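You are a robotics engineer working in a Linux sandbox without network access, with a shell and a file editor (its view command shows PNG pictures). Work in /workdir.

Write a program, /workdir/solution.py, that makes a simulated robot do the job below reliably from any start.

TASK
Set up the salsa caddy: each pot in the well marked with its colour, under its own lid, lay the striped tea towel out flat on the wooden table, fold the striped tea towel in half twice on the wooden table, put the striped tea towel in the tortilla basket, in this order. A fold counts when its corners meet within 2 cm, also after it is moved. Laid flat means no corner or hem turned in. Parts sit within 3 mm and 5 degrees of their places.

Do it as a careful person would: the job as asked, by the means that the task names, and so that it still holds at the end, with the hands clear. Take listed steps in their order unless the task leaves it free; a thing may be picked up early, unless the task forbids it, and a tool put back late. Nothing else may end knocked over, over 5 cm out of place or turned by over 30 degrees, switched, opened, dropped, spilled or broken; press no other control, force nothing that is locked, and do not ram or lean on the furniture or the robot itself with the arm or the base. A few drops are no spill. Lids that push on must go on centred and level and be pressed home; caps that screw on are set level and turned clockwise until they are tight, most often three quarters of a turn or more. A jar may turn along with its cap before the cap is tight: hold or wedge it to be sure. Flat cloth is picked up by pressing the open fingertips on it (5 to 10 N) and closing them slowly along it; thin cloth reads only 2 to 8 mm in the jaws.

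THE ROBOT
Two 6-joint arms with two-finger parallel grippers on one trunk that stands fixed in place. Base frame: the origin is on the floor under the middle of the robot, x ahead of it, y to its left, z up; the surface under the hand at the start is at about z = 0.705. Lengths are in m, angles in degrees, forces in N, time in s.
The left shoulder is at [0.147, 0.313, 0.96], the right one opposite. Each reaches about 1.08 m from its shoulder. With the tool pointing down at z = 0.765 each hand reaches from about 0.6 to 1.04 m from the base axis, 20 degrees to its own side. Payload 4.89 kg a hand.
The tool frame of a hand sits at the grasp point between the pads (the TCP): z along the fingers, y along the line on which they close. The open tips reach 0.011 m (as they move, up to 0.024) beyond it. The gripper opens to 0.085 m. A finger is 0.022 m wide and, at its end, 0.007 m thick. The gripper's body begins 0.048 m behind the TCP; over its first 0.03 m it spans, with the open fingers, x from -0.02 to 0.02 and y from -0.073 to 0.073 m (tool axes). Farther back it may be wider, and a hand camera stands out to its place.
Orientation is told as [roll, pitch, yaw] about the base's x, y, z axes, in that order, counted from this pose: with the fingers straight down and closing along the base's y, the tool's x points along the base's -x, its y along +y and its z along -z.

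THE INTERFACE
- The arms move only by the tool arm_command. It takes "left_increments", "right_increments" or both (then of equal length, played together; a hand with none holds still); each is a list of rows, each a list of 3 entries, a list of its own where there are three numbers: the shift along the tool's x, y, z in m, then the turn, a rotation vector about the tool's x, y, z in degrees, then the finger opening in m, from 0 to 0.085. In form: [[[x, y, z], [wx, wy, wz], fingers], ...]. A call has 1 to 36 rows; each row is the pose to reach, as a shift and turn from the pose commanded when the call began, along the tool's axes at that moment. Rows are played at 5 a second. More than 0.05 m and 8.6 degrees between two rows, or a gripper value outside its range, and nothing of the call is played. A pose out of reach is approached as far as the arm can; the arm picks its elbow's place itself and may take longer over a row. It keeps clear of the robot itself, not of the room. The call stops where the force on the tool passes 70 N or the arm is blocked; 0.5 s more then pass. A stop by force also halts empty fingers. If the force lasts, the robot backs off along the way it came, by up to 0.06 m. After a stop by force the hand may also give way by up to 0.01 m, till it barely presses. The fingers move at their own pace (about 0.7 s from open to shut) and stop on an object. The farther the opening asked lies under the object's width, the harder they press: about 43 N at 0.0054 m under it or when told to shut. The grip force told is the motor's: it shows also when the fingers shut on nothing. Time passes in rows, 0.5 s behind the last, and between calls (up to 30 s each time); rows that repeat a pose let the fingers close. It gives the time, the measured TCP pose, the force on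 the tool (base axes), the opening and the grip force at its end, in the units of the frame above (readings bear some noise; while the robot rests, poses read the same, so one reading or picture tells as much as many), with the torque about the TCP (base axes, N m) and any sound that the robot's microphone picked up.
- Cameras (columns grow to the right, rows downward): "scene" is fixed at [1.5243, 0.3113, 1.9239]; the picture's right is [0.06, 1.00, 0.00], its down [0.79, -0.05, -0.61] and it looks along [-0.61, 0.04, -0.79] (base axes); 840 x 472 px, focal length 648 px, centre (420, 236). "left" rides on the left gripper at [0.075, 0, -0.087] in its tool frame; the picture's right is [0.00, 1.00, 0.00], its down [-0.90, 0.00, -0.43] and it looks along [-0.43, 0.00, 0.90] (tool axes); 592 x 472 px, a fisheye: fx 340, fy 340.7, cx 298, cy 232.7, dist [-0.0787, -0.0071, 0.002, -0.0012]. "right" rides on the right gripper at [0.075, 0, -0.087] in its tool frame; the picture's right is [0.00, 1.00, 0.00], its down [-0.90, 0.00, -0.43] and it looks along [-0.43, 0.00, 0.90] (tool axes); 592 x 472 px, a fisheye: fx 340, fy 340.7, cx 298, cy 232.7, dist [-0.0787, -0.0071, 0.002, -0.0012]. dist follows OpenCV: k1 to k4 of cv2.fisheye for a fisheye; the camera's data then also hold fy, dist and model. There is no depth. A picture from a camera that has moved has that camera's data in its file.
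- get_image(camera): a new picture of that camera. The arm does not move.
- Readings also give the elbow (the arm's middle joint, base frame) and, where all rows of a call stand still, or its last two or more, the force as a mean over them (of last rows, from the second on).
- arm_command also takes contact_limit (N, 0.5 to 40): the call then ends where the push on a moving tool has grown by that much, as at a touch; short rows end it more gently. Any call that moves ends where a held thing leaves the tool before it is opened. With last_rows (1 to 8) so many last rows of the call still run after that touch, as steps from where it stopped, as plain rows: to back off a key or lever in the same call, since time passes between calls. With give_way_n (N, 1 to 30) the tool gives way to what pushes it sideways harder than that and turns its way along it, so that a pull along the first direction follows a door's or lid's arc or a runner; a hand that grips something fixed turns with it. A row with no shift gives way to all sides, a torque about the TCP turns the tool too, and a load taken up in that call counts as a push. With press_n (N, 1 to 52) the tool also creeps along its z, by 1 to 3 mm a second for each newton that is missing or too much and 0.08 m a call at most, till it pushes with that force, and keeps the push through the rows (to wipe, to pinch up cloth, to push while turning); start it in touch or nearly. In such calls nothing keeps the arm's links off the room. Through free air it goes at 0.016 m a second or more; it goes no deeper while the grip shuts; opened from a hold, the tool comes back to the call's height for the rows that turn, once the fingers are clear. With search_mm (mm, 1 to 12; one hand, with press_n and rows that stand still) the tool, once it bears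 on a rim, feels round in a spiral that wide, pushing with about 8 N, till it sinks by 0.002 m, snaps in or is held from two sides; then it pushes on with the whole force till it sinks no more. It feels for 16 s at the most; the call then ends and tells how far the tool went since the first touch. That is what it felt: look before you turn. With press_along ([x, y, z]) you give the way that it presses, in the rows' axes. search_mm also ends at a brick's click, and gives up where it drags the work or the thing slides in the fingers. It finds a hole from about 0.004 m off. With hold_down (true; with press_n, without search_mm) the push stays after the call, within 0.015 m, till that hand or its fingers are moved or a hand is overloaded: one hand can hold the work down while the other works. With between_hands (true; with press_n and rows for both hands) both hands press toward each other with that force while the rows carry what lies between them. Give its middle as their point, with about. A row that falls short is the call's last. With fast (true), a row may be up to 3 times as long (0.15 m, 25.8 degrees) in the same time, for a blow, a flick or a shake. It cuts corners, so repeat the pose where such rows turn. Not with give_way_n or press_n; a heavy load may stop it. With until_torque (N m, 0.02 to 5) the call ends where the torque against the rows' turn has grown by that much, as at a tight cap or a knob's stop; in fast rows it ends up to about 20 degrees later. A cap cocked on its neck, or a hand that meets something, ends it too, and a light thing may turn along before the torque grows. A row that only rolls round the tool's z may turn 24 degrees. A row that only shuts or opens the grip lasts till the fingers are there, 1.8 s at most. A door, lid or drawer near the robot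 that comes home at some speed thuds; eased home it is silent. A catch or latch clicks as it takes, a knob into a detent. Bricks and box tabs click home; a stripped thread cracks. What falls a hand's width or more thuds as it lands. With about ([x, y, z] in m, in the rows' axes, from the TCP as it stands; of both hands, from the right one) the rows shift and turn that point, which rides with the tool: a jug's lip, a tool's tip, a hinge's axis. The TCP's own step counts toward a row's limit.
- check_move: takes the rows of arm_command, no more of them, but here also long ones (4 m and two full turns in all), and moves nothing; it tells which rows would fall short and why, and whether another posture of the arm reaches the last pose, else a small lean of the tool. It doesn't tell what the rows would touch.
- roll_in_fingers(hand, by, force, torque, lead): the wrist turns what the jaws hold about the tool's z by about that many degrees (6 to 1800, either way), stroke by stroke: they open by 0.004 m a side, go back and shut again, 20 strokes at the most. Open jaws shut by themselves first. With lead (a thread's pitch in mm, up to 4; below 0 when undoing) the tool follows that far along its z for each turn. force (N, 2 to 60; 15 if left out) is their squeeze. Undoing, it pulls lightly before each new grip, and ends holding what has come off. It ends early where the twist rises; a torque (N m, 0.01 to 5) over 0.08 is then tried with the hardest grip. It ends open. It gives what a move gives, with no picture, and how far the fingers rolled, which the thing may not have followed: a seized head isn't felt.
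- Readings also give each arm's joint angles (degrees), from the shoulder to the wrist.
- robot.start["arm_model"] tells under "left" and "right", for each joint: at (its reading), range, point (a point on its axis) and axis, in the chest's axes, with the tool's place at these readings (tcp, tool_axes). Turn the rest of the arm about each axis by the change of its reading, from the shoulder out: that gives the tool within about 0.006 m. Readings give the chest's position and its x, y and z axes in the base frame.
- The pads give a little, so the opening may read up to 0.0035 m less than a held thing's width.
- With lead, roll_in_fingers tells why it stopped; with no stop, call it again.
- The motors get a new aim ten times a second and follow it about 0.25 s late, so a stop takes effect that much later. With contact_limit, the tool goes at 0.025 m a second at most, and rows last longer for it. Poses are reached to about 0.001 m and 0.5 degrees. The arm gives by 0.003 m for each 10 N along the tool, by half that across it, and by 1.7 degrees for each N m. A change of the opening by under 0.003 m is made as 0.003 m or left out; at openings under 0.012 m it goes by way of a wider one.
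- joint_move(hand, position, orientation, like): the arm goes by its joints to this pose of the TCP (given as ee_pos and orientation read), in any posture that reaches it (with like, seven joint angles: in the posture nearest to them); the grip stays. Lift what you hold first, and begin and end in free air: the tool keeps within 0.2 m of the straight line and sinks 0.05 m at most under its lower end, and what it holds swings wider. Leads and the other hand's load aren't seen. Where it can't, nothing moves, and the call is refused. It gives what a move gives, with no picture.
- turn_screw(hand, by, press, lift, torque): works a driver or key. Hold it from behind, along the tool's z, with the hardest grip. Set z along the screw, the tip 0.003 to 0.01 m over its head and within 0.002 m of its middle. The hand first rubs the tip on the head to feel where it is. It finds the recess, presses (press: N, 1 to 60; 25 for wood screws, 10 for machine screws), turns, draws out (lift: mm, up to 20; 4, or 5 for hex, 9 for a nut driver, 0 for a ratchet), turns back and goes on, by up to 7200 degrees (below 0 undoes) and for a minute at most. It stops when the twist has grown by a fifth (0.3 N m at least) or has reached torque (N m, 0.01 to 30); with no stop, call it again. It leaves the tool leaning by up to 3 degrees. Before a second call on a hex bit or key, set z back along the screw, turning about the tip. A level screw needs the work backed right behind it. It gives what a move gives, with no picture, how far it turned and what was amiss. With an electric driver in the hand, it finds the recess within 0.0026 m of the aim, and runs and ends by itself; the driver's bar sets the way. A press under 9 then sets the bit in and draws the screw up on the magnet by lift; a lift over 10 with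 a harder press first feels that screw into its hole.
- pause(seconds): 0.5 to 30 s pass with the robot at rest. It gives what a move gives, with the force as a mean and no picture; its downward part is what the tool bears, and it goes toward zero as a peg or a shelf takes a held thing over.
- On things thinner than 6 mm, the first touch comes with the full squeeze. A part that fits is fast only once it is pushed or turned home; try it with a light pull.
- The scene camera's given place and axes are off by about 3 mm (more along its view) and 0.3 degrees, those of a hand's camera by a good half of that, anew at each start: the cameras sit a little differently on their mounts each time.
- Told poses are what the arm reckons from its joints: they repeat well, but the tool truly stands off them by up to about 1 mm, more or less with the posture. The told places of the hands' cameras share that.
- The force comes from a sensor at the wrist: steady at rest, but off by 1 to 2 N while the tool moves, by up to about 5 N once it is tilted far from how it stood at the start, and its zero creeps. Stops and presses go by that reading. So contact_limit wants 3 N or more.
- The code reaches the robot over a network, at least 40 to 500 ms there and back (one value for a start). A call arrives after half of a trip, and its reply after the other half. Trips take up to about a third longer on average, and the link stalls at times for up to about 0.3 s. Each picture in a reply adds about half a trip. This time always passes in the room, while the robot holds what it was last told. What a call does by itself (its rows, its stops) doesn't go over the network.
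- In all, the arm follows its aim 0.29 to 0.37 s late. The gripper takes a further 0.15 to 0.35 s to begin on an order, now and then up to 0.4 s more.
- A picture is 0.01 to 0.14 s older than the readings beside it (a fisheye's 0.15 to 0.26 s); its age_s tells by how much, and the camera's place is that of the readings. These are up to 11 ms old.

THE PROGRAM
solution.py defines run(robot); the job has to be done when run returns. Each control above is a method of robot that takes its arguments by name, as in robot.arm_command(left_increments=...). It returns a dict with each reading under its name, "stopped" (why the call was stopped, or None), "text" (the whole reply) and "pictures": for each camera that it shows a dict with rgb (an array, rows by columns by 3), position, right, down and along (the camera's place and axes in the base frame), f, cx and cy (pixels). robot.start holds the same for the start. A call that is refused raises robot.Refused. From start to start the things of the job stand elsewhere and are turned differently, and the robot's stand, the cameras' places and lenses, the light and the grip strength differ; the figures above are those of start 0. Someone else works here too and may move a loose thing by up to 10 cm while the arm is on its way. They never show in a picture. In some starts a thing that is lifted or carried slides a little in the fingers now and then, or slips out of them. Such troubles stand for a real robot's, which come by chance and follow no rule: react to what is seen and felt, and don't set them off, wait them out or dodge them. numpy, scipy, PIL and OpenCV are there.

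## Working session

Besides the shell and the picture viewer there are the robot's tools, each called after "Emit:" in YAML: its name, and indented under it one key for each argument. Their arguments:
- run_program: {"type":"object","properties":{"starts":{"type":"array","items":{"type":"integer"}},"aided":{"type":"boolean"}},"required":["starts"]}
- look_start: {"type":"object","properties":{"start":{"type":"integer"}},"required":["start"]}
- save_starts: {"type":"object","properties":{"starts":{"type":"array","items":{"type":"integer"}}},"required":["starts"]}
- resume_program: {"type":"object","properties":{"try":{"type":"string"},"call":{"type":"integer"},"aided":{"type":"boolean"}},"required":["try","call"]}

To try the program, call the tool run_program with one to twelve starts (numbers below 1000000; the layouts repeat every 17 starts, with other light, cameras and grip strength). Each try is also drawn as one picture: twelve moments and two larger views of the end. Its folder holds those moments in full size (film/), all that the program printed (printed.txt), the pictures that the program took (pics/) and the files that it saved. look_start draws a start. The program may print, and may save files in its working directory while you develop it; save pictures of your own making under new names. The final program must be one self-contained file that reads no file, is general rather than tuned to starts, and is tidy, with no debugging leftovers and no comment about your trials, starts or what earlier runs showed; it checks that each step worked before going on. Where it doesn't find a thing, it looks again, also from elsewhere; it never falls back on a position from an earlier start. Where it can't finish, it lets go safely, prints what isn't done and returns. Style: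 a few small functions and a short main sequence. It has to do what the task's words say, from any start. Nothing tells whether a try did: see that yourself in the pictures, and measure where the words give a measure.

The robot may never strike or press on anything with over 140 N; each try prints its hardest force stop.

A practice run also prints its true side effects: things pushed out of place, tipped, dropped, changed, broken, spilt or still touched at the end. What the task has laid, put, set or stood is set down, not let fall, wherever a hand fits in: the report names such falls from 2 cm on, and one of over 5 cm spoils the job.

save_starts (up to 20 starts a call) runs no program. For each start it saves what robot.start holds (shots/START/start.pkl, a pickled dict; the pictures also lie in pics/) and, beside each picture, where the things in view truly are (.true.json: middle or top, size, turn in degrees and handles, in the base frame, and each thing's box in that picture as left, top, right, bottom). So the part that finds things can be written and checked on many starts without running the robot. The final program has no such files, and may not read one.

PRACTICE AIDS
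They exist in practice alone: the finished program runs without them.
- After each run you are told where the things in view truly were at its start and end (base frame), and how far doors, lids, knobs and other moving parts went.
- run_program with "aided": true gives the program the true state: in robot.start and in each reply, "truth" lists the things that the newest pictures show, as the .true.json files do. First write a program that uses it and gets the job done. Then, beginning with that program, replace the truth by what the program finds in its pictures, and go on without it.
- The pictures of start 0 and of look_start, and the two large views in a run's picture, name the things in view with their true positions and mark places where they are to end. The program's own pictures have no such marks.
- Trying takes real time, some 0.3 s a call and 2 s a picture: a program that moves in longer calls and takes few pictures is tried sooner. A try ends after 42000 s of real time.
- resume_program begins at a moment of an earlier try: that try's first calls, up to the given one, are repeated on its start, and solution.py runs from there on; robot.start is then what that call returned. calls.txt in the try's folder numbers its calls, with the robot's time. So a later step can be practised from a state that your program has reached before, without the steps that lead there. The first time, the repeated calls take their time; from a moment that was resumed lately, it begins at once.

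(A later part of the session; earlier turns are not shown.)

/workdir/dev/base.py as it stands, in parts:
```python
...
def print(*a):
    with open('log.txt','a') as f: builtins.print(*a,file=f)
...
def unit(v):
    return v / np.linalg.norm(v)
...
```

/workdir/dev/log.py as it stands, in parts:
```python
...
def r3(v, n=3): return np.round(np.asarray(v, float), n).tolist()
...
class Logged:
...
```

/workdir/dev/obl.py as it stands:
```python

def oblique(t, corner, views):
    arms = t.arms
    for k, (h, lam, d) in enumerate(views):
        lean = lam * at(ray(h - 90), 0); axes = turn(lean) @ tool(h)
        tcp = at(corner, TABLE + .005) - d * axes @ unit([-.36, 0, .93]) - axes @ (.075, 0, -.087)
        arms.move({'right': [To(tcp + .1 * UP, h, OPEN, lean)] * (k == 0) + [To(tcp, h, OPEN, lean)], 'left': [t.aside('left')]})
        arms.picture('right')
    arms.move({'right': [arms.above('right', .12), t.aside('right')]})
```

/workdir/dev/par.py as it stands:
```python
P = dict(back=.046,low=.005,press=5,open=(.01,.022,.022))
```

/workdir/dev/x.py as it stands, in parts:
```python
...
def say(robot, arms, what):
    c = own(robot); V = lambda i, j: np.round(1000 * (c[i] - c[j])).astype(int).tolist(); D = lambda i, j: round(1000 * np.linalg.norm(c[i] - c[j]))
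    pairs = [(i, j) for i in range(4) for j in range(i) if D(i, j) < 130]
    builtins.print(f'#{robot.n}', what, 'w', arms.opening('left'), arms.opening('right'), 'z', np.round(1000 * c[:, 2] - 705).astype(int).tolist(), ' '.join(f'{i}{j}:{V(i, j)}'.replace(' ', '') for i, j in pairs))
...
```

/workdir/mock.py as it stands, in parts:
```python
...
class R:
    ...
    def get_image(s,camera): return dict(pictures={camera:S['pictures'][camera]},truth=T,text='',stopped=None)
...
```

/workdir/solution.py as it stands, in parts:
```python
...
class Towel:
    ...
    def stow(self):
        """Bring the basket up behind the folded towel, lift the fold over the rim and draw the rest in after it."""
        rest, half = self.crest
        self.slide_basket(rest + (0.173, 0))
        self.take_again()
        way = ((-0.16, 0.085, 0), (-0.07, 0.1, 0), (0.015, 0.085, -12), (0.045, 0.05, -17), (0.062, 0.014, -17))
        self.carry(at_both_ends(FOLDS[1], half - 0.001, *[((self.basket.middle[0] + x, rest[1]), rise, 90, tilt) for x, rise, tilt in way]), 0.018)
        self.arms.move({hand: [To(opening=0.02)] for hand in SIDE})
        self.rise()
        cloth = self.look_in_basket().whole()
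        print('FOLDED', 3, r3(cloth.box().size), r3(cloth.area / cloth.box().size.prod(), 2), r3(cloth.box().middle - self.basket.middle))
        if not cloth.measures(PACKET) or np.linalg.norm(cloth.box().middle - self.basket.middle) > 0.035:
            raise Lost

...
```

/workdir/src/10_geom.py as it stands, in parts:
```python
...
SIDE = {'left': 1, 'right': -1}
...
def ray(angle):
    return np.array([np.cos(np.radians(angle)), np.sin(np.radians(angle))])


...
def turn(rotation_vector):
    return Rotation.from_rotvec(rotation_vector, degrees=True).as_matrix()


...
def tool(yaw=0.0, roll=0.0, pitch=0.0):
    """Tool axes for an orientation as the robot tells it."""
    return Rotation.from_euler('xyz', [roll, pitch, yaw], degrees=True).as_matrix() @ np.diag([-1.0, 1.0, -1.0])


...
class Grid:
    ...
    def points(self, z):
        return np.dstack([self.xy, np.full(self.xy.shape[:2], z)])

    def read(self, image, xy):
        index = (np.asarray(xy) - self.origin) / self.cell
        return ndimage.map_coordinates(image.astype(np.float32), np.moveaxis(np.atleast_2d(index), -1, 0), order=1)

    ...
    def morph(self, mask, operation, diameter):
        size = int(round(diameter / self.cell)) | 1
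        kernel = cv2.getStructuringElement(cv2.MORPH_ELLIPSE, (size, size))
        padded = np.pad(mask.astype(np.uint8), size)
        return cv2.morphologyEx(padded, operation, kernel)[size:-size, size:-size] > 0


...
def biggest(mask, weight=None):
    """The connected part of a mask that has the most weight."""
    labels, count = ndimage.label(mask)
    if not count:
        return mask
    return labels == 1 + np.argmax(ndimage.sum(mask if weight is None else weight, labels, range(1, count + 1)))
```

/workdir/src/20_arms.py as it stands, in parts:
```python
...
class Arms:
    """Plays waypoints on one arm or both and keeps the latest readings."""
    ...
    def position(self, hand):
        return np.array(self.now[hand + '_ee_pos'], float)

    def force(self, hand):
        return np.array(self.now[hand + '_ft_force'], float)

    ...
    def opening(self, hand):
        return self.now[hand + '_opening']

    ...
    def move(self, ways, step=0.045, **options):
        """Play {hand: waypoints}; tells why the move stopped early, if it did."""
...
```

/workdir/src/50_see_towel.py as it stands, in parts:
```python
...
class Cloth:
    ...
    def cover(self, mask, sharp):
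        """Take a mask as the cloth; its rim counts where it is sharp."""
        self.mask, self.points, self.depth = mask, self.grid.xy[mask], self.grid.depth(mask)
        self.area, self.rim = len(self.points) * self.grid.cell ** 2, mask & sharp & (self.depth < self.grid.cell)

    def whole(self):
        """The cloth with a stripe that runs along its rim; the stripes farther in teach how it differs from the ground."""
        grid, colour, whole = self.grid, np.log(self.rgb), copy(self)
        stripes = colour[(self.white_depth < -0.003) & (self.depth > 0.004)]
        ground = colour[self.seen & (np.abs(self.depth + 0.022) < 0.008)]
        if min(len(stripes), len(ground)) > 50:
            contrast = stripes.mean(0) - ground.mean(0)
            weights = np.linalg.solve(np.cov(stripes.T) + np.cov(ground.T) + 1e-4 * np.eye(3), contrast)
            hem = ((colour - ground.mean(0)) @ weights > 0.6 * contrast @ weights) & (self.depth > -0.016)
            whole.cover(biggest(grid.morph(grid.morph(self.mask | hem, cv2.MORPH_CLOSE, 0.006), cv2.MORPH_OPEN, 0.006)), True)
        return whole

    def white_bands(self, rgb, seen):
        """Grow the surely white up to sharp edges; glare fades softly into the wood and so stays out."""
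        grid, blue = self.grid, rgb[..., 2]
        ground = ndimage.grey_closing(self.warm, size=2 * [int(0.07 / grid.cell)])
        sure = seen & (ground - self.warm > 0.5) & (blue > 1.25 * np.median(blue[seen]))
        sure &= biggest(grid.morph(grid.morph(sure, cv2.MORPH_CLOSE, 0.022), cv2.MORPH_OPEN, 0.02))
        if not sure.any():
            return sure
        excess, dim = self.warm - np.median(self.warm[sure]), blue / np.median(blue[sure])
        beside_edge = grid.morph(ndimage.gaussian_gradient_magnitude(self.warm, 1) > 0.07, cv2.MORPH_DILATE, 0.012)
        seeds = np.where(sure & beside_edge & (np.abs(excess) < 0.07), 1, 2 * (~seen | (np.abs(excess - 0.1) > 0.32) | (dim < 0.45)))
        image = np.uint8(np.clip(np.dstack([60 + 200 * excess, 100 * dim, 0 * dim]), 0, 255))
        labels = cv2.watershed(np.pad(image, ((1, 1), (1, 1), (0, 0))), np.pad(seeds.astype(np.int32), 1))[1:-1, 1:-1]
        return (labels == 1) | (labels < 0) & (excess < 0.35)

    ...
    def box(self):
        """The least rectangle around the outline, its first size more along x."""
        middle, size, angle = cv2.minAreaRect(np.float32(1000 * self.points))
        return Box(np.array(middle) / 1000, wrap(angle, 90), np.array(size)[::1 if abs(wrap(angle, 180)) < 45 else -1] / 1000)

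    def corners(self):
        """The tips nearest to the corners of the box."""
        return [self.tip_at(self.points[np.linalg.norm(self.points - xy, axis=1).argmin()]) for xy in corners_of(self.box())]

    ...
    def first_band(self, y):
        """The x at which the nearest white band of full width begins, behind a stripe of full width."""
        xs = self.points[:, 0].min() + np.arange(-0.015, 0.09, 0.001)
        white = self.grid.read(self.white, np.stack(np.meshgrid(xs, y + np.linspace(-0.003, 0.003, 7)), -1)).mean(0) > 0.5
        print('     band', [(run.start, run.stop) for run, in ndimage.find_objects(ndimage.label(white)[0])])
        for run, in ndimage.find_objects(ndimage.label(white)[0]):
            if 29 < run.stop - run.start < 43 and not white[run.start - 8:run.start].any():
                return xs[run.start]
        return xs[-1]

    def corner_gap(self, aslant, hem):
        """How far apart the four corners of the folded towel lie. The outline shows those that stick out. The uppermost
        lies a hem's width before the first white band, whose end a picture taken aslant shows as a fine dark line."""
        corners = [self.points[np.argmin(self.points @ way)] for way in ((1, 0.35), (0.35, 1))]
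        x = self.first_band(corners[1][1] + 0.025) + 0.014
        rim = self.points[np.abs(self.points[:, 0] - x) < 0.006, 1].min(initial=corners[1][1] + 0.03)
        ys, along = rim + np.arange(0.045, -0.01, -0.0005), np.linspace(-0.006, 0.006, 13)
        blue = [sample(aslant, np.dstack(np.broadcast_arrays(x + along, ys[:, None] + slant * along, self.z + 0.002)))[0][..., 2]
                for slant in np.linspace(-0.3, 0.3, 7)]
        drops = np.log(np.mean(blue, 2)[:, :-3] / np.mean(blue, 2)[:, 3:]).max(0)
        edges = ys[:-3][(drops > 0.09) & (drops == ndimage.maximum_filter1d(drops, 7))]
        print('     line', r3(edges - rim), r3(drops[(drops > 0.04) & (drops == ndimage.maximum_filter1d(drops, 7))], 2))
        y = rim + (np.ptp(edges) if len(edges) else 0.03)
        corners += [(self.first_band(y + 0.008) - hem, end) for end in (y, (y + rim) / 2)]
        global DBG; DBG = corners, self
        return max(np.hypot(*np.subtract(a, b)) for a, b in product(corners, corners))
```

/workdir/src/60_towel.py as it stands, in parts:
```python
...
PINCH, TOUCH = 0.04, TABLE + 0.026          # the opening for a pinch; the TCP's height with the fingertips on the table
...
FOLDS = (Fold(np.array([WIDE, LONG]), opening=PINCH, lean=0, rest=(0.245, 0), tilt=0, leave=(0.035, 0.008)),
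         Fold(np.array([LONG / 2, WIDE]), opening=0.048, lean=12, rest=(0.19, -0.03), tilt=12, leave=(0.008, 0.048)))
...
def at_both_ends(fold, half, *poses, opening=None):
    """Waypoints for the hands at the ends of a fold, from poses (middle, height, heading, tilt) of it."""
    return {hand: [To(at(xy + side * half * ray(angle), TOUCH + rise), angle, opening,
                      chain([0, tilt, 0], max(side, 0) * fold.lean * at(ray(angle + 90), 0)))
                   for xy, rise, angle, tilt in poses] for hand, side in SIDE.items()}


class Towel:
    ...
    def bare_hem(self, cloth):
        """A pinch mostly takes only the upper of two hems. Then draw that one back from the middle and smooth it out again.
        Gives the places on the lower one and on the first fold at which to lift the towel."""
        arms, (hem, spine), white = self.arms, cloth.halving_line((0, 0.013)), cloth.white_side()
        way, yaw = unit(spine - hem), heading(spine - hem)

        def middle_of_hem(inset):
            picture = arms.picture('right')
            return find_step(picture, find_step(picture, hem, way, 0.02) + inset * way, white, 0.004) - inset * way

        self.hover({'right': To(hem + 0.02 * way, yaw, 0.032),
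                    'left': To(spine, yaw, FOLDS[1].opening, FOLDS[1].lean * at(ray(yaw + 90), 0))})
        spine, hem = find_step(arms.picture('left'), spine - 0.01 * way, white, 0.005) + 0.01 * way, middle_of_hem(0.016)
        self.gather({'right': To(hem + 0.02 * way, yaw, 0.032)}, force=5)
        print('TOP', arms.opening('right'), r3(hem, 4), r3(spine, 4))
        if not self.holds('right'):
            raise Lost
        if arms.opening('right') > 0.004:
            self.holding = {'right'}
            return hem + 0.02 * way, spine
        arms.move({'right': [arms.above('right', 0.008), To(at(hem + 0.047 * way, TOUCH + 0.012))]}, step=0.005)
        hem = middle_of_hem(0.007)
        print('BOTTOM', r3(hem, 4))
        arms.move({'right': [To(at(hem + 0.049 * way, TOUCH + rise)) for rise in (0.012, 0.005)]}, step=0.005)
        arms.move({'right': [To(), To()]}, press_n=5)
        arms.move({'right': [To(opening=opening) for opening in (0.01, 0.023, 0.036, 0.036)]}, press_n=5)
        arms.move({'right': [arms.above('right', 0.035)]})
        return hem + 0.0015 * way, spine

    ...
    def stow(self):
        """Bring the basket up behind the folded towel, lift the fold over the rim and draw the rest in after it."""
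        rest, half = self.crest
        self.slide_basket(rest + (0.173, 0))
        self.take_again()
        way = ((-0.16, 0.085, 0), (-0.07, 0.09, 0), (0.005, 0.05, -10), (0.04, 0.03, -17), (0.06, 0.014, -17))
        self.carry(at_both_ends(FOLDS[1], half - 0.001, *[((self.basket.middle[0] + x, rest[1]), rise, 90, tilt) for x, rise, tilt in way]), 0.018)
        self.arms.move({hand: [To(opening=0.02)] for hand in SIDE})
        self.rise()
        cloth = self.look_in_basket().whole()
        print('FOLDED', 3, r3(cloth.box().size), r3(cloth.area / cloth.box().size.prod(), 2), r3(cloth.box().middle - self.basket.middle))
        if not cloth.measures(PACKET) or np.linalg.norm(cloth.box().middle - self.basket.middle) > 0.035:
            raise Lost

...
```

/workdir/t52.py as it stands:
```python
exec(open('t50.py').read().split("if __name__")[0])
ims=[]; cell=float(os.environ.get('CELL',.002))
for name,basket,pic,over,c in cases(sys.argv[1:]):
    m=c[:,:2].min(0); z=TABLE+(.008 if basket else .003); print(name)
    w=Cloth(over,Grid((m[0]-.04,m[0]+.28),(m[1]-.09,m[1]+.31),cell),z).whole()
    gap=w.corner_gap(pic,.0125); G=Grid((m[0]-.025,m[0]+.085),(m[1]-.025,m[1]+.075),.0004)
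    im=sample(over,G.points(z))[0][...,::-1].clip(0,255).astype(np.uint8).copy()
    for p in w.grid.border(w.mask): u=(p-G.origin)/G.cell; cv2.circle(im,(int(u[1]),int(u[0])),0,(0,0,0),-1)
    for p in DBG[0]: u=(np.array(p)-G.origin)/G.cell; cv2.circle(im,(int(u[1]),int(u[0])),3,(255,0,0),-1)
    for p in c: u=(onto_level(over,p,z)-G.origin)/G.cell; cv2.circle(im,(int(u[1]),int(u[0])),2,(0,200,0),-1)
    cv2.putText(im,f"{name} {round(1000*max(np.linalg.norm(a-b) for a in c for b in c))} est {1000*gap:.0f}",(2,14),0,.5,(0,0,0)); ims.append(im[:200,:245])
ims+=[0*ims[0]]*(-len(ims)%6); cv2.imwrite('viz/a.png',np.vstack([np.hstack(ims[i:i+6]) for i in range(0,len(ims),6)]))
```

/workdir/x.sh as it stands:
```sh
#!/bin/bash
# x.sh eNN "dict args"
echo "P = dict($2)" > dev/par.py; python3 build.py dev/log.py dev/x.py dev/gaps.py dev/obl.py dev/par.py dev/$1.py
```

View /workdir/viz/a.png

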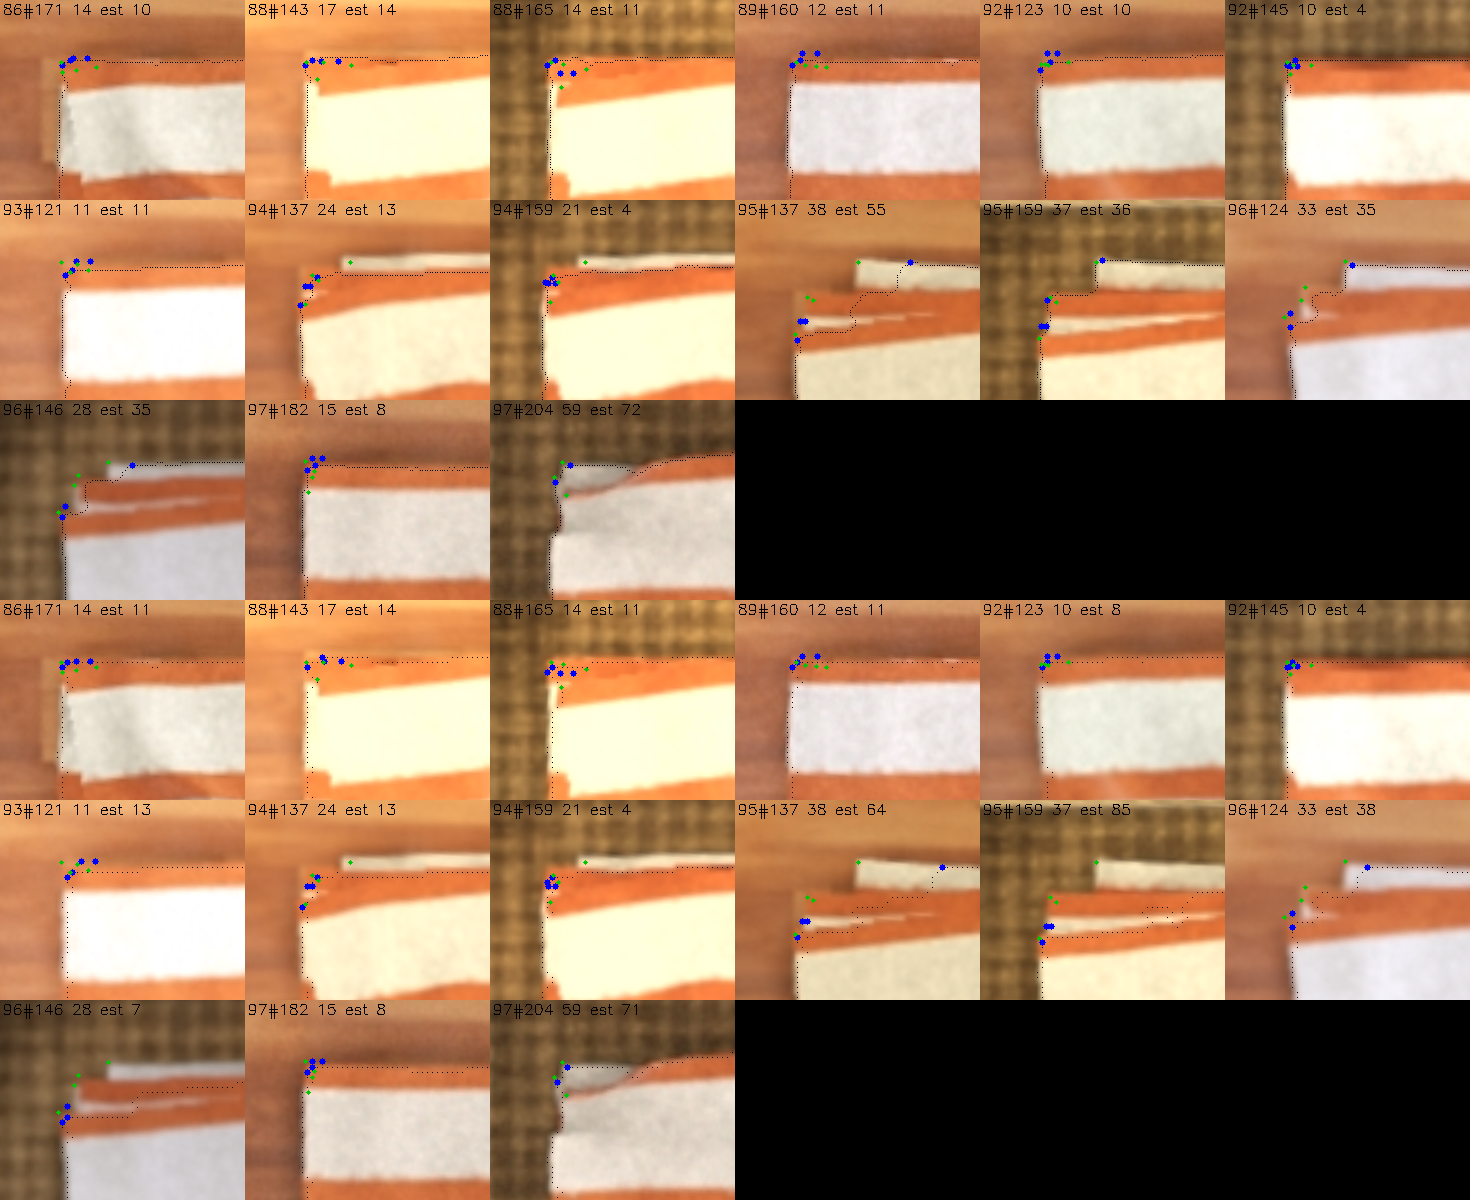

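```bash
cd /workdir && python3 - <<'E'
s=open('src/50_see_towel.py').read()
a=s.index('    def whole(self):'); b=s.index('    def white_bands(')
s=s[:a]+'''    def resembling(self, part):
        """Where the picture looks more like a part of the cloth than like the ground around it."""
        colour = np.log(self.rgb)
        cloth, ground = colour[part & (self.depth > 0.004)], colour[self.seen & (np.abs(self.depth + 0.022) < 0.008)]
        if min(len(cloth), len(ground)) < 50:
            return np.zeros_like(part)
        contrast = cloth.mean(0) - ground.mean(0)
        weights = np.linalg.solve(np.cov(cloth.T) + np.cov(ground.T) + 1e-4 * np.eye(3), contrast)
        return (colour - ground.mean(0)) @ weights > 0.6 * contrast @ weights

    def whole(self, layered=False):
        """The cloth with a stripe that runs along its rim and, if it lies in layers, with the hems that stick out."""
        grid, whole, fringe = self.grid, copy(self), self.resembling(self.white_depth < -0.003)
        fringe = (fringe | self.resembling(self.white)) & (self.depth > -0.04) if layered else fringe & (self.depth > -0.016)
        whole.cover(biggest(grid.morph(grid.morph(self.mask | fringe, cv2.MORPH_CLOSE, 0.006), cv2.MORPH_OPEN, 0.006)), True)
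        return whole

'''+s[b:]
open('src/50_see_towel.py','w').write(s)
E
sed -i 's/z).whole()/z).whole(True)/; s/^    gap=w/    print("     box",r3(w.box().size),r3(w.area\/w.box().size.prod(),2)); gap=w/' t52.py
CELL=.001 python3 t52.py 080 | grep -v 'band\|line' | paste - - ; cp viz/a.png viz/b.png; python3 t52.py 080 >/dev/null; python3 -c "
import cv2,numpy as np; cv2.imwrite('viz/a.png',np.vstack([cv2.imread('viz/b.png'),cv2.imread('viz/a.png')]))"
```

```text
86#171	     box [0.16, 0.221] 0.96
88#143	     box [0.16, 0.222] 0.95
88#165	     box [0.162, 0.222] 0.94
89#160	     box [0.166, 0.224] 0.94
92#123	     box [0.161, 0.222] 0.95
92#145	     box [0.163, 0.222] 0.95
93#121	     box [0.166, 0.222] 0.94
94#137	     box [0.163, 0.224] 0.95
94#159	     box [0.162, 0.222] 0.95
95#137	     box [0.174, 0.226] 0.91
95#159	     box [0.172, 0.226] 0.94
96#124	     box [0.169, 0.226] 0.93
96#146	     box [0.167, 0.225] 0.96
97#182	     box [0.16, 0.225] 0.97
97#204	     box [0.163, 0.223] 0.97
```

View /workdir/viz/a.png

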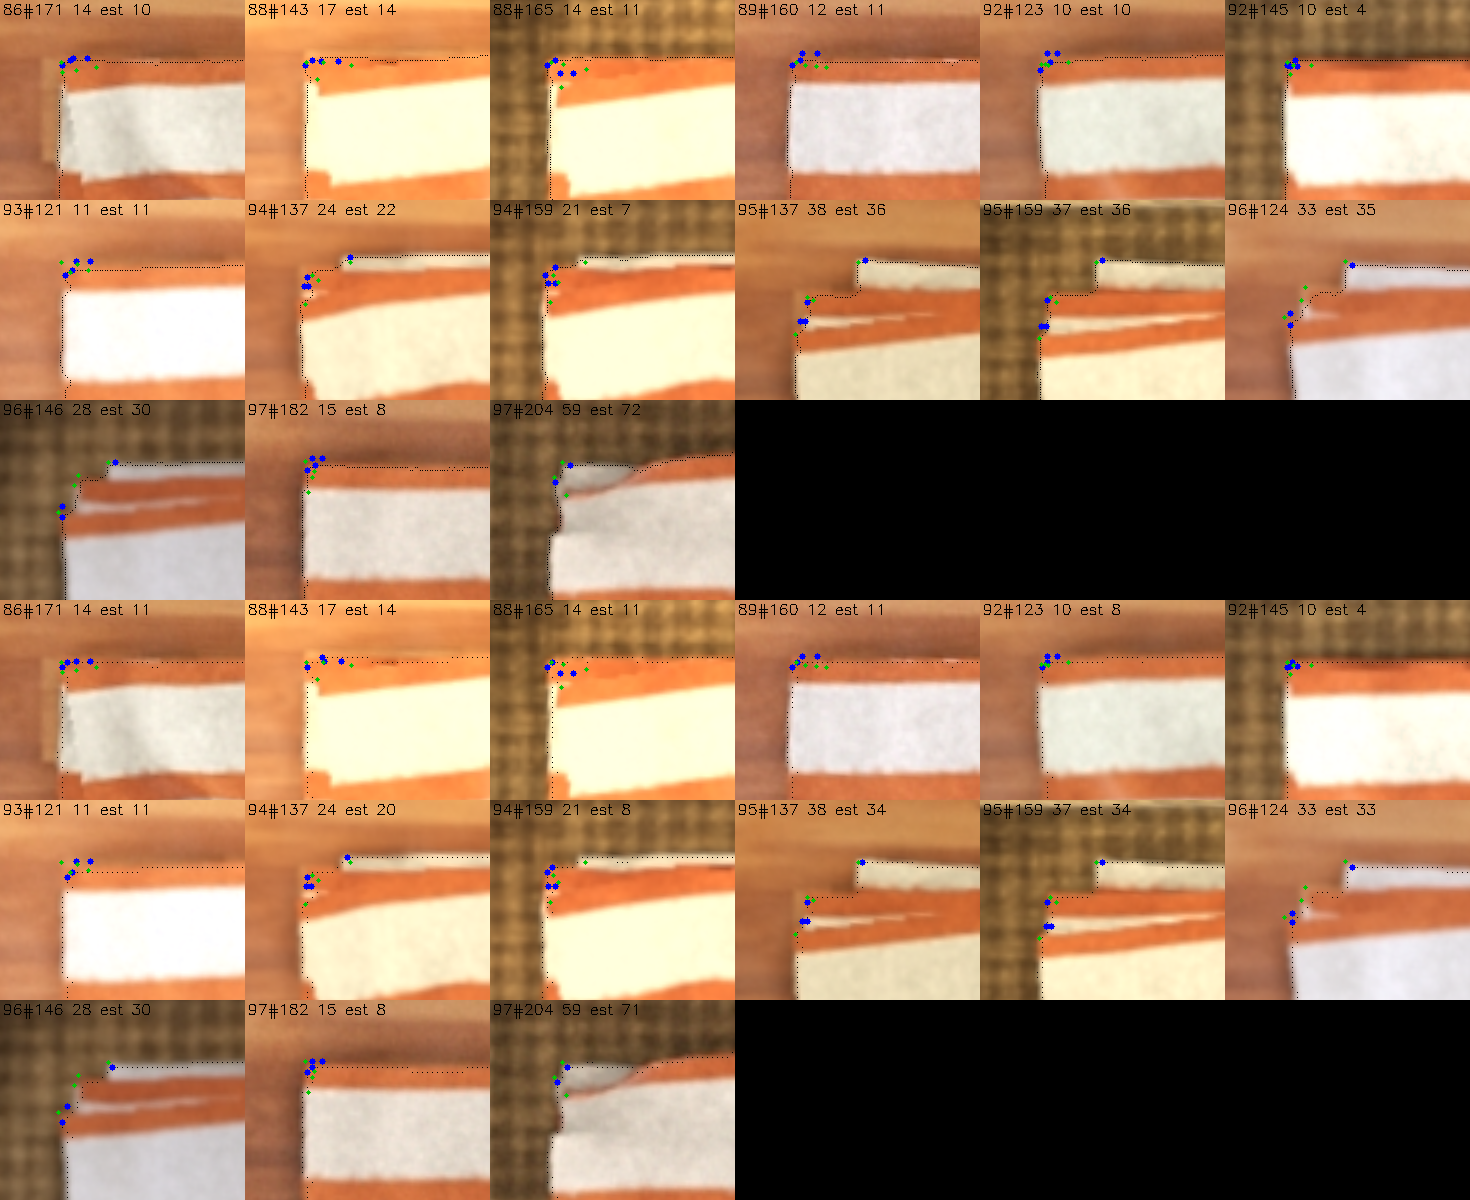

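```bash
cd /workdir && python3 - <<'E'
s=open('src/50_see_towel.py').read()
s=s.replace("corners = [self.points[np.argmin(self.points @ way)] for way in ((1, 0.35), (0.35, 1))]","corners = [self.points[np.argmin(self.points @ ray(self.box().angle + angle))] for angle in (11, 79)]")
s=s.replace("self.first_band(y + 0.008) - hem","self.first_band(y + 0.005) - hem")
open('src/50_see_towel.py','w').write(s)
E
sed -i 's/corner_gap(pic,.0125)/corner_gap(pic,.0095)/' t52.py
python3 t52.py 080 >/dev/null
```

```text
(no output)
```

View /workdir/viz/a.png

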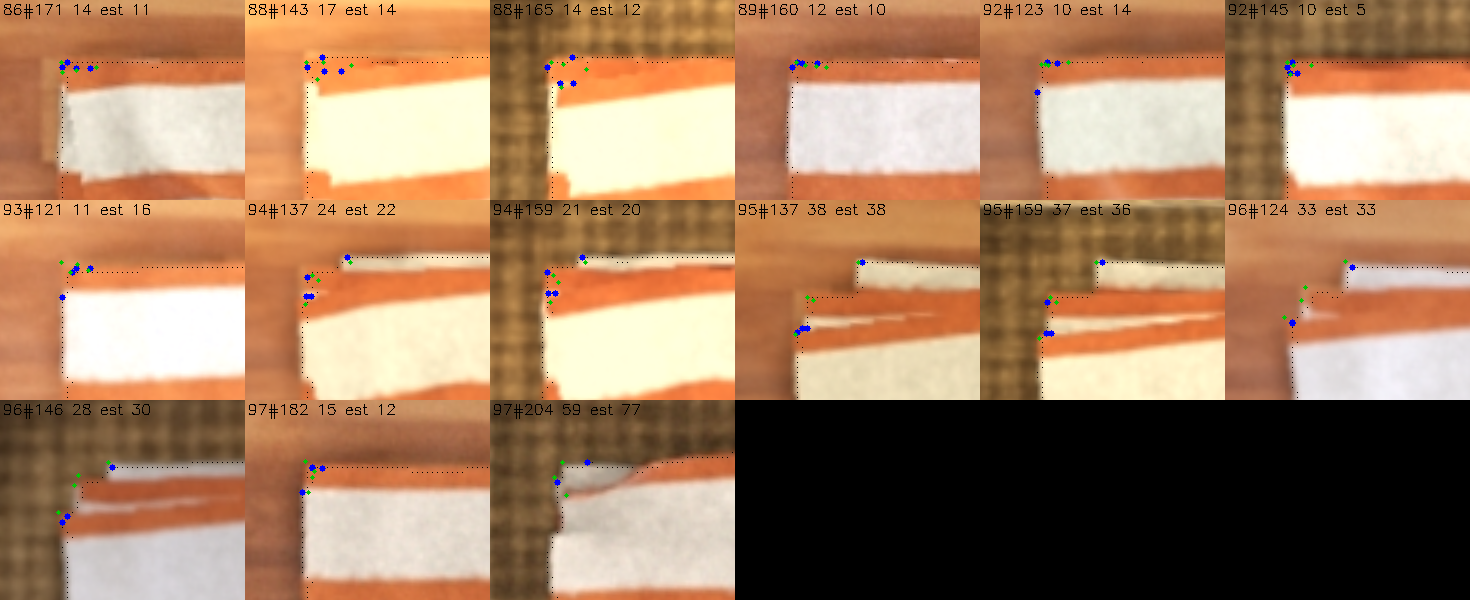

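```bash
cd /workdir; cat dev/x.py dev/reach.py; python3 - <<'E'
import glob
exec(''.join(open(f).read() for f in sorted(glob.glob('src/*.py'))))
for lam,d in ((12,.22),(25,.2)):
    axes=turn([lam,0,0])@tool(90); print(np.array([0,0,.005])-d*axes@unit([-.36,0,.93])-axes@(.075,0,-.087))
E
grep -h "AGAIN" runs/080*/log.txt; for s in 86 89 93; do echo == $s; grep -A22 "contact_limit': 6" runs/080_start$s/log.txt | grep -v PIC | cut -c1-200 | head -26; done
```

```text
# helpers for resumed experiments
colour_gains = lambda picture: np.ones(3)
def begin(robot):
    robot.start.setdefault('pictures', {}); [robot.start['pictures'].setdefault(h, None) for h in SIDE]
    robot = Logged(robot); arms = Arms(robot)
    if not robot.things('wooden table') or not robot.things('striped tea towel'): robot.get_image(camera='left')
    tx, ty, _ = (robot.things('wooden table') or [{'top': (.686, -.136, 0)}])[0]['top']
    t = Towel(arms, Caddy({'red': np.array([tx - .346 + .14, ty + .256 + .33])}, ray(0)))
    for b in robot.things('tortilla basket'):
        if 'top' in b: t.basket = Box(np.array(b['top'][:2]), b['yaw'] + 90, BASKET)
    return robot, arms, t
def own(robot): return np.array(robot.things('striped tea towel')[0]['own_corners'])
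def say(robot, arms, what):
    c = own(robot); V = lambda i, j: np.round(1000 * (c[i] - c[j])).astype(int).tolist(); D = lambda i, j: round(1000 * np.linalg.norm(c[i] - c[j]))
    pairs = [(i, j) for i in range(4) for j in range(i) if D(i, j) < 130]
    builtins.print(f'#{robot.n}', what, 'w', arms.opening('left'), arms.opening('right'), 'z', np.round(1000 * c[:, 2] - 705).astype(int).tolist(), ' '.join(f'{i}{j}:{V(i, j)}'.replace(' ', '') for i, j in pairs))
def pair(middle, angle, half, z=None, lean=0):
    return {hand: To((lambda xy: xy if z is None else at(xy, z))(np.add(middle, side * half * ray(angle))), angle, None, side * lean * at(ray(angle + 90), 0)) for hand, side in SIDE.items()}
def ways(*pairs): return {hand: [p[hand] for p in pairs] for hand in SIDE}
def land(robot, t, middle, angle, half, length, x, lean=0, push=0.035):
    arms, high = t.arms, TOUCH + length + 0.035
    t.carry(ways(pair(middle, angle, half, high, lean)), 0.025); say(robot, arms, 'hang')
    back = (max(t.edge - 0.05, 0.3), t.y)
    t.carry(ways(*[pair(middle + (back - middle) * k / 4, angle + (90 - angle) * k / 4, half, high, lean) for k in range(1, 5)], pair(back, 90, half, TOUCH + 0.07, lean)), 0.025); say(robot, arms, 'beyond')
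    t.carry(ways(pair((t.edge + 0.03, t.y), 90, half, TOUCH + 0.03, lean), pair((t.edge + x - 0.025, t.y), 90, half, TOUCH + 0.025, lean), pair((t.edge + x, t.y), 90, half, TOUCH + 0.008, lean)), 0.02); say(robot, arms, 'drawn')
    arms.move({hand: [To(opening=0.02)] for hand in SIDE})
    arms.move(ways(pair((t.edge + x + push, t.y), 90, half, TOUCH + 0.008, lean)), step=0.012)
    t.rise(); say(robot, arms, 'released')
def nip(robot, t, hand, xy, yaw, force, opening, rows=1, lean=None, until=0.012):
    arms = t.arms; M = lambda *w, **k: arms.move({hand: list(w)}, **k)
    M(*[To(at(xy, TOUCH + r), yaw, opening, lean) for r in (0.08, 0.02)])
    M(arms.above(hand, -0.03), step=0.005, contact_limit=4)
    M(*[To()] * (2 + int(force > 12) * 4), press_n=force); z = arms.position(hand)[2]; f = arms.force(hand)[2]
    M(*[To(opening=o) for o in np.linspace(opening, until, rows + 1)[1:]], press_n=force); w = arms.opening(hand); f2 = arms.force(hand)[2]
    M(arms.above(hand, 0.003 + 0.0003 * max(force - 8, 0))._replace(opening=0))
    M(arms.above(hand, 0.04), step=0.015)
    say(robot, arms, f'F{force} o{opening} rows{rows} z{z} f{f},{f2} w{w}')
def unnip(t, hand, opening):
    arms = t.arms; M = lambda *w, **k: arms.move({hand: list(w)}, **k)
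    M(arms.above(hand, -0.04), step=0.015); M(To(), To(opening=opening), To(), press_n=3); M(arms.above(hand, 0.06))
def tilted(middle, half, rise, lean, tilt, opening=None):
    return {h: w._replace(opening=opening, lean=Rotation.from_matrix(turn([0, tilt, 0]) @ turn(w.lean)).as_rotvec(degrees=True)) for h, w in pair(middle, 90, half, TOUCH + rise, lean).items()}
def draw(robot, t, half, x, lean, tilt=35, y=None):
    arms = t.arms; y = t.y if y is None else y
    t.carry(ways(tilted((t.edge + 0.03, t.y), half, 0.03, lean, 0), tilted((t.edge + x - 0.025, y), half, 0.025, lean, tilt), tilted((t.edge + x, y), half, 0.009, lean, tilt)), 0.02); say(robot, arms, 'drawn')
    arms.move({hand: [To(opening=0.018)] for hand in SIDE}); say(robot, arms, 'opened')
    arms.move(ways(tilted((t.edge + x + 0.04, y), half, 0.035, lean, tilt)), step=0.015)
    t.rise(); say(robot, arms, f"released top {robot.things('striped tea towel')[0]['top_z']}")

def run(robot):
    arms = Arms(robot)
    class Fake:
        def __init__(s, c, w, l): s.c = np.array(c); s.w, s.l = w, l; s.area = 1; s.points = s.c[None]
        def box(s): return Box(s.c, 0, np.array([s.w, s.l]))
        def whole(s): return s
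        def measures(s, *a): return True
        def white_side(s): return ray(90)
        def stripes(s, xy): return 90
        def halving_line(s, inset=0): return s.c + np.outer((-1, 1), ray(0)) * (s.w / 2 - np.array(inset))[..., None]
        def pinch_spot(s, p, angles, m): return p + .02 * unit(s.c - p), angles[0]
        def tips(s): return [Tip(s.c + d, -unit(d), 0, 0, 1, .2) for d in ((.14, .2), (-.14, -.2), (.14, -.2), (-.14, .2))]
    global Cloth, find_step, find_basket, find_table_edge
    find_step = lambda picture, point, *a: point
    Towel.holds = lambda s, h: arms.aim[h].opening < .001
    opening = arms.opening; arms.opening = lambda h: max(opening(h), .0035)
    for ex, yc, bx, by in ((.486, .169, .944, .252), (.486, .12, .961, .187), (.436, .22, .924, .313), (.386, .27, .87, .339), (.336, .12, .79, .19)):
        print('layout', ex, yc)
        find_table_edge = lambda p: ex; find_basket = lambda p, near: Box(np.array([bx, by]), 5, BASKET)
        t = Towel(arms, Caddy({'red': np.array([ex + .14, yc + .33])}, ray(0)))
        find_basket = lambda p, near: Box(near, 0, BASKET); t.make_room()
        f = Fake((ex + .16, yc), WIDE, LONG); Cloth = lambda *a: f
        def go(name, *a):
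            print('  ', name)
            try: t.look(); getattr(t, name)(*a)
            except Lost: print('   lost'); t.put_down()
        f.pinch_spot = lambda p, angles, m: (p + .02 * unit(f.c - p), angles[0]); go('open_up', f, 0)
        go('fold', f.halving_line(.016), FOLDS[0]); f = Fake((ex + .16, yc), LONG / 2, WIDE); go('fold', t.bare_hem(f), FOLDS[1]); f = Fake((ex + .123, yc - .025), *PACKET)
        if 'oblique' in globals(): oblique(t, corners_of(f.box())[0] + (.03, .01), ((90, 25, .2), (90, 38, .22), (50, 30, .2), (10, 30, .2)))
        go('stow'); t.make_room()
        t.look_in_basket(); f.c = t.basket.middle; print('   fetch'); t.fetch(f); t.slide_basket(t.home)
def r3(v, n=3): return ''
[-9.81149065e-19 -2.88900244e-02  1.19664093e-01]
[ 6.21986793e-19 -3.95175422e-02  9.63737980e-02]
AGAIN 0.005 0.0009 0.0035
AGAIN 0.005 0.002 0.0036
AGAIN 0.005 0.0008 0.0032
AGAIN 0.005 0.0017 0.0041
AGAIN 0.005 0.0012 0.0035
AGAIN 0.005 0.0022 0.0036
AGAIN 0.005 0.0019 0.0036
AGAIN 0.005 0.0026 0.0033
AGAIN 0.005 0.0043 0.0036
== 86
#185 t=416/3670 l [0.6872,0.1893,0.7367] o=[12.5,11.6,92.6] F=[0.9,0.0,-0.1] w=0.0447 g=0.0 {'contact_limit': 6} 
#185 t=416/3670 r [0.6866,-0.0081,0.7355] o=[12.3,0.4,89.9] F=[-0.3,-0.1,0.3] w=0.0452 g=0.1 {'contact_limit': 6} 
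#186 t=418/3692 l [0.6732,0.1894,0.7371] o=[12.5,11.6,92.6] F=[1.5,-0.3,-0.4] w=0.0035 g=33.0  
#186 t=418/3692 r [0.6731,-0.0086,0.7355] o=[12.3,0.3,89.9] F=[0.4,0.2,0.0] w=0.0009 g=33.7  
   TOWEL [[0.529,-0.003,0.706],[0.528,0.005,0.706],[0.531,-0.007,0.711],[0.526,-0.009,0.71]] open 0.25 top 0.73
AGAIN 0.005 0.0009 0.0035
#187 t=423/3801 l [0.9098,0.1881,0.7454] o=[-17.4,11.6,86.7] F=[-1.2,-1.0,0.3] w=0.0032 g=33.4  
#187 t=423/3801 r [0.9097,-0.008,0.7443] o=[-17.0,0.1,89.8] F=[0.4,0.3,-0.3] w=0.0003 g=33.6  
   TOWEL [[0.762,0.01,0.71],[0.762,0.016,0.71],[0.766,0.004,0.717],[0.759,0.004,0.716]] open 0.25 top 0.735
LOST FOLD
#188 t=428/3908 r [0.6046,-0.2986,1.0808] o=[-0.3,0.1,-0.1] F=[0.2,0.2,-0.3] w=0.0853 g=0.1  
   TOWEL [[0.762,0.01,0.71],[0.762,0.016,0.71],[0.765,0.004,0.717],[0.759,0.004,0.716]] open 0.25 top 0.735
#189 t=433/4022 l [0.6452,0.291,0.7474] o=[0.0,0.1,-0.1] F=[-0.4,-0.2,0.8] w=0.0032 g=33.8  
   TOWEL [[0.647,0.173,0.712],[0.629,0.151,0.711],[0.614,0.172,0.707],[0.629,0.182,0.706]] open 0.14 top 0.775
#190 t=435/4048 l [0.645,0.2909,0.7473] o=[0.1,0.1,-0.1] F=[0.1,0.0,0.4] w=0.0403 g=0.1  
   TOWEL [[0.647,0.173,0.712],[0.629,0.151,0.709],[0.615,0.172,0.707],[0.629,0.182,0.706]] open 0.14 top 0.772
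#191 t=436/4061 l [0.6454,0.2909,0.8371] o=[0.1,0.1,-0.1] F=[-0.6,-0.2,-0.5] w=0.0403 g=0.0  
   TOWEL [[0.647,0.173,0.712],[0.629,0.151,0.71],[0.615,0.172,0.707],[0.629,0.182,0.706]] open 0.15 top 0.773
BASKET [-0.13, -0.098] 0.0
#192 t=439/4069 l [0.8503,0.2339,0.776] o=[0.1,-5.7,0.0] F=[-0.1,-0.6,0.3] w=0.0452 g=0.0  
#193 t=441/4077 l [0.8502,0.2344,0.7458] o=[0.1,-5.7,0.0] F=[0.0,0.3,0.4] w=0.0452 g=0.0 {'contact_limit': 5} 
#194 t=443/4083 l [0.8501,0.2344,0.7457] o=[0.1,-5.7,0.0] F=[-0.5,0.2,0.8] w=0.0049 g=31.6  
#195 t=447/4101 l [0.9801,0.3327,0.7455] o=[0.0,-5.5,-0.1] F=[-1.5,-0.1,0.6] w=0.0049 g=31.9  
#196 t=448/4107 l [0.98,0.3328,0.7455] o=[0.0,-6.0,-0.1] F=[-0.9,-0.7,-0.1] w=0.0299 g=0.2  
== 89
#174 t=384/4000 l [0.6355,0.2361,0.7358] o=[12.3,11.6,92.4] F=[-0.1,0.3,0.1] w=0.0452 g=0.1 {'contact_limit': 6} 
#174 t=384/4000 r [0.6363,0.0396,0.7356] o=[12.0,0.5,89.9] F=[-0.2,0.6,0.1] w=0.0447 g=0.1 {'contact_limit': 6} 
#175 t=385/4028 l [0.6214,0.2363,0.736] o=[12.3,11.6,92.4] F=[0.7,0.2,-0.5] w=0.0032 g=40.2  
#175 t=385/4028 r [0.6223,0.0391,0.7365] o=[12.0,0.5,89.9] F=[0.2,0.7,0.4] w=0.0008 g=41.1  
   TOWEL [[0.474,0.038,0.708],[0.475,0.046,0.706],[0.48,0.04,0.714],[0.472,0.035,0.71]] open 0.25 top 0.723
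AGAIN 0.005 0.0008 0.0032
#176 t=390/4120 l [0.8553,0.2345,0.7447] o=[-17.2,11.5,86.4] F=[0.3,1.8,1.4] w=0.0032 g=41.1  
#176 t=390/4120 r [0.856,0.0397,0.7451] o=[-17.0,0.5,89.8] F=[0.7,-0.8,-0.6] w=0.0005 g=40.0  
   TOWEL [[0.691,0.066,0.712],[0.694,0.071,0.71],[0.724,0.044,0.717],[0.691,0.062,0.716]] open 0.26 top 0.733
#177 t=392/4146 l [0.8552,0.2346,0.7446] o=[-17.2,11.4,86.4] F=[0.8,1.4,1.1] w=0.0205 g=0.1  
#177 t=392/4146 r [0.8559,0.0397,0.7447] o=[-17.1,0.5,89.8] F=[1.0,-0.8,-0.5] w=0.0205 g=0.0  
   TOWEL [[0.691,0.066,0.712],[0.694,0.071,0.71],[0.723,0.045,0.718],[0.691,0.062,0.716]] open 0.27 top 0.731
#178 t=393/4160 l [0.8555,0.2348,0.835] o=[-17.2,11.4,86.4] F=[0.5,2.0,0.4] w=0.0205 g=0.0  
#178 t=393/4160 r [0.8556,0.0409,0.8336] o=[-17.0,0.5,89.8] F=[1.0,-0.5,-1.1] w=0.0205 g=0.1  
   TOWEL [[0.691,0.066,0.712],[0.694,0.071,0.71],[0.723,0.045,0.718],[0.691,0.062,0.716]] open 0.27 top 0.729
#179 t=396/4171 l [0.8057,0.1367,1.0045] o=[-0.1,0.1,-0.2] F=[-0.1,0.4,0.0] w=0.0853 g=0.0  
#179 t=396/4171 r [0.5535,-0.2506,1.0813] o=[-0.4,-0.1,0.1] F=[0.5,0.2,-0.5] w=0.0853 g=0.1  
FOLDED 3 [0.176, 0.234] 0.87 [-0.011, 0.016]
   GAPS [6, 36, 6, 40, 39, 11]
LOST FOLD
#181 t=400/4188 l [0.554,0.5885,1.08] o=[-0.2,0.0,-0.3] F=[0.5,-0.5,0.2] w=0.0853 g=0.1  
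#182 t=404/4196 r [0.5539,-0.2505,1.0816] o=[-0.5,0.1,0.2] F=[0.0,0.0,-0.2] w=0.0848 g=0.0  
BASKET [-0.131, -0.116] 0.0
== 93
#135 t=304/2789 l [0.5389,0.2412,0.737] o=[12.1,11.6,91.9] F=[0.5,0.3,1.6] w=0.0452 g=0.1 {'contact_limit': 6} 
#135 t=304/2789 r [0.5396,0.0403,0.736] o=[11.9,-0.1,89.8] F=[0.2,-0.1,3.2] w=0.0449 g=0.1 {'contact_limit': 6} 
#136 t=306/2809 l [0.5251,0.241,0.737] o=[12.2,11.4,92.1] F=[1.3,-0.6,-0.8] w=0.0035 g=27.5  
#136 t=306/2809 r [0.5258,0.04,0.7346] o=[12.2,-0.3,90.1] F=[1.2,0.6,0.4] w=0.0012 g=0.1  
   TOWEL [[0.382,0.038,0.707],[0.381,0.045,0.706],[0.383,0.04,0.712],[0.378,0.035,0.709]] open 0.26 top 0.723
AGAIN 0.005 0.0012 0.0035
#137 t=311/2884 l [0.7563,0.2387,0.7452] o=[-17.4,11.5,86.2] F=[3.4,1.4,-0.4] w=0.0035 g=28.1  
#137 t=311/2884 r [0.7567,0.0418,0.7435] o=[-16.9,0.0,90.1] F=[-1.8,-0.5,0.9] w=0.0 g=22.2  
   TOWEL [[0.593,0.152,0.764],[0.59,0.157,0.759],[0.603,0.15,0.769],[0.598,0.152,0.772]] open 0.22 top 0.772
LOST FOLD
#138 t=316/2955 r [0.4595,-0.2501,1.0796] o=[0.1,0.2,0.2] F=[0.1,0.5,0.3] w=0.085 g=0.1  
   TOWEL [[0.593,0.152,0.764],[0.59,0.157,0.759],[0.603,0.15,0.769],[0.599,0.152,0.772]] open 0.22 top 0.772
#139 t=322/3036 l [0.4971,0.3416,0.7471] o=[0.2,0.2,-0.2] F=[2.3,-0.1,0.1] w=0.0031 g=27.1  
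   TOWEL [[0.446,0.232,0.706],[0.464,0.22,0.706],[0.423,0.269,0.71],[0.433,0.277,0.706]] open 0.12 top 0.76
#140 t=323/3062 l [0.4972,0.3414,0.7471] o=[0.3,0.2,-0.2] F=[2.1,0.2,0.0] w=0.0406 g=0.1  
   TOWEL [[0.445,0.232,0.706],[0.465,0.22,0.706],[0.424,0.267,0.713],[0.433,0.277,0.706]] open 0.12 top 0.767
#141 t=325/3075 l [0.4972,0.3418,0.8368] o=[0.3,0.1,-0.2] F=[1.4,0.1,-0.9] w=0.0406 g=0.1  
BASKET [-0.136, -0.101] -1.5
#142 t=327/3082 l [0.7001,0.2843,0.7755] o=[0.1,0.0,-1.9] F=[2.3,0.8,0.2] w=0.0445 g=0.0  
#143 t=330/3088 l [0.7004,0.2842,0.7456] o=[0.2,0.1,-2.0] F=[1.5,0.1,0.4] w=0.0445 g=0.1 {'contact_limit': 5} 
#144 t=331/3095 l [0.7005,0.2842,0.7457] o=[0.1,0.0,-1.7] F=[1.8,0.2,0.6] w=0.0051 g=25.9  
#145 t=335/3112 l [0.832,0.3852,0.7453] o=[0.0,0.1,-0.4] F=[1.3,0.4,-0.2] w=0.0047 g=25.9  
#146 t=337/3116 l [0.833,0.3846,0.7452] o=[0.0,0.1,-0.4] F=[1.6,0.1,-0.1] w=0.03 g=0.2  
#147 t=338/3120 l [0.8329,0.3847,0.8256] o=[0.0,0.1,-0.4] F=[1.2,0.6,-0.2] w=0.03 g=0.1  
```

```bash
cd /workdir && python3 - <<'E'
s=open('src/50_see_towel.py').read()
s=s.replace("for angle in (11, 79)]","for angle in (11, 70)]")
s=s.replace("        print('     band', [(run.start, run.stop) for run, in ndimage.find_objects(ndimage.label(white)[0])])\n","")
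s=s.replace("        global DBG; DBG = corners, self\n","        print('   CORNERS', r3(np.array(corners) - corners[0])); global DBG; DBG = corners, self\n")
open('src/50_see_towel.py','w').write(s)
s=open('src/60_towel.py').read()
def rep(a,b):
    global s
    assert s.count(a)==1,(s.count(a),a); s=s.replace(a,b)
rep("if arms.opening('right') > 0.004:","if arms.opening('right') > 0.0034:")
rep("way = ((-0.16, 0.085, 0), (-0.07, 0.09, 0), (0.005, 0.05, -10), (0.04, 0.03, -17), (0.06, 0.014, -17))","way = ((-0.16, 0.085, 0), (-0.07, 0.1, 0), (0.015, 0.085, -12), (0.045, 0.05, -17), (0.062, 0.014, -17))")
rep("hem + 0.047 * way, TOUCH + 0.012","hem + 0.048 * way, TOUCH + 0.012")
rep("hem + 0.049 * way, TOUCH + rise","hem + 0.047 * way, TOUCH + rise")
rep("return hem + 0.0015 * way, spine","return hem + 0.0005 * way, spine")
rep("(0.01, 0.023, 0.036, 0.036)","(0.01, 0.026, 0.026)")
open('src/60_towel.py','w').write(s)
E
cat > dev/e61.py <<'E'
def run(robot):
    robot = Logged(robot); robot.start.setdefault('pictures', {}); [robot.start['pictures'].setdefault(h, None) for h in SIDE]; arms = Arms(robot)
    rest, half, F = np.array(P.get('rest', (.5278, .1405))), P.get('half', .1005), FOLDS[1]
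    def E(dx, rise, o=None, tilt=12, r=None):
        w = at_both_ends(F, half, (rest + (dx, 0), rise, 90, tilt), opening=o)
        if r: w['right'] = at_both_ends(F, half - P.get('dy', 0), (rest + (r[0], 0), r[1], 90, P.get('tilt', 12)), opening=r[2])['right']
        return w
    a, b, rise, o = P['grasp']
    arms.move({h: E(.012, .12, .045, r=(a, .12, o))[h] + E(.012, .035, .045, r=(a, .035, o))[h] for h in SIDE})
    arms.move(E(.012, .005, .045, r=(a, rise, o)), step=.005, contact_limit=6); robot.get_image(camera='right'); say(robot, arms, f"down {arms.position('right')} F{arms.force('right')}")
    arms.move(E(-.002, .005, 0, r=(b, P.get('end', rise), 0)), step=.004); say(robot, arms, f"shut F{arms.force('right')}"); robot.get_image(camera='right')
    if min(arms.opening(h) for h in SIDE) < .0004: return
    arms.move({h: E(.013, .085, tilt=0, r=(.013, .085, None))[h] + E(.05, .1, tilt=0, r=(.05, .1, None))[h] for h in SIDE}, step=.018); say(robot, arms, 'lifted')
E
./x.sh e61 "grasp=(.012,-.002,.002,.045),dy=.008"
```

```text
(no output)
```

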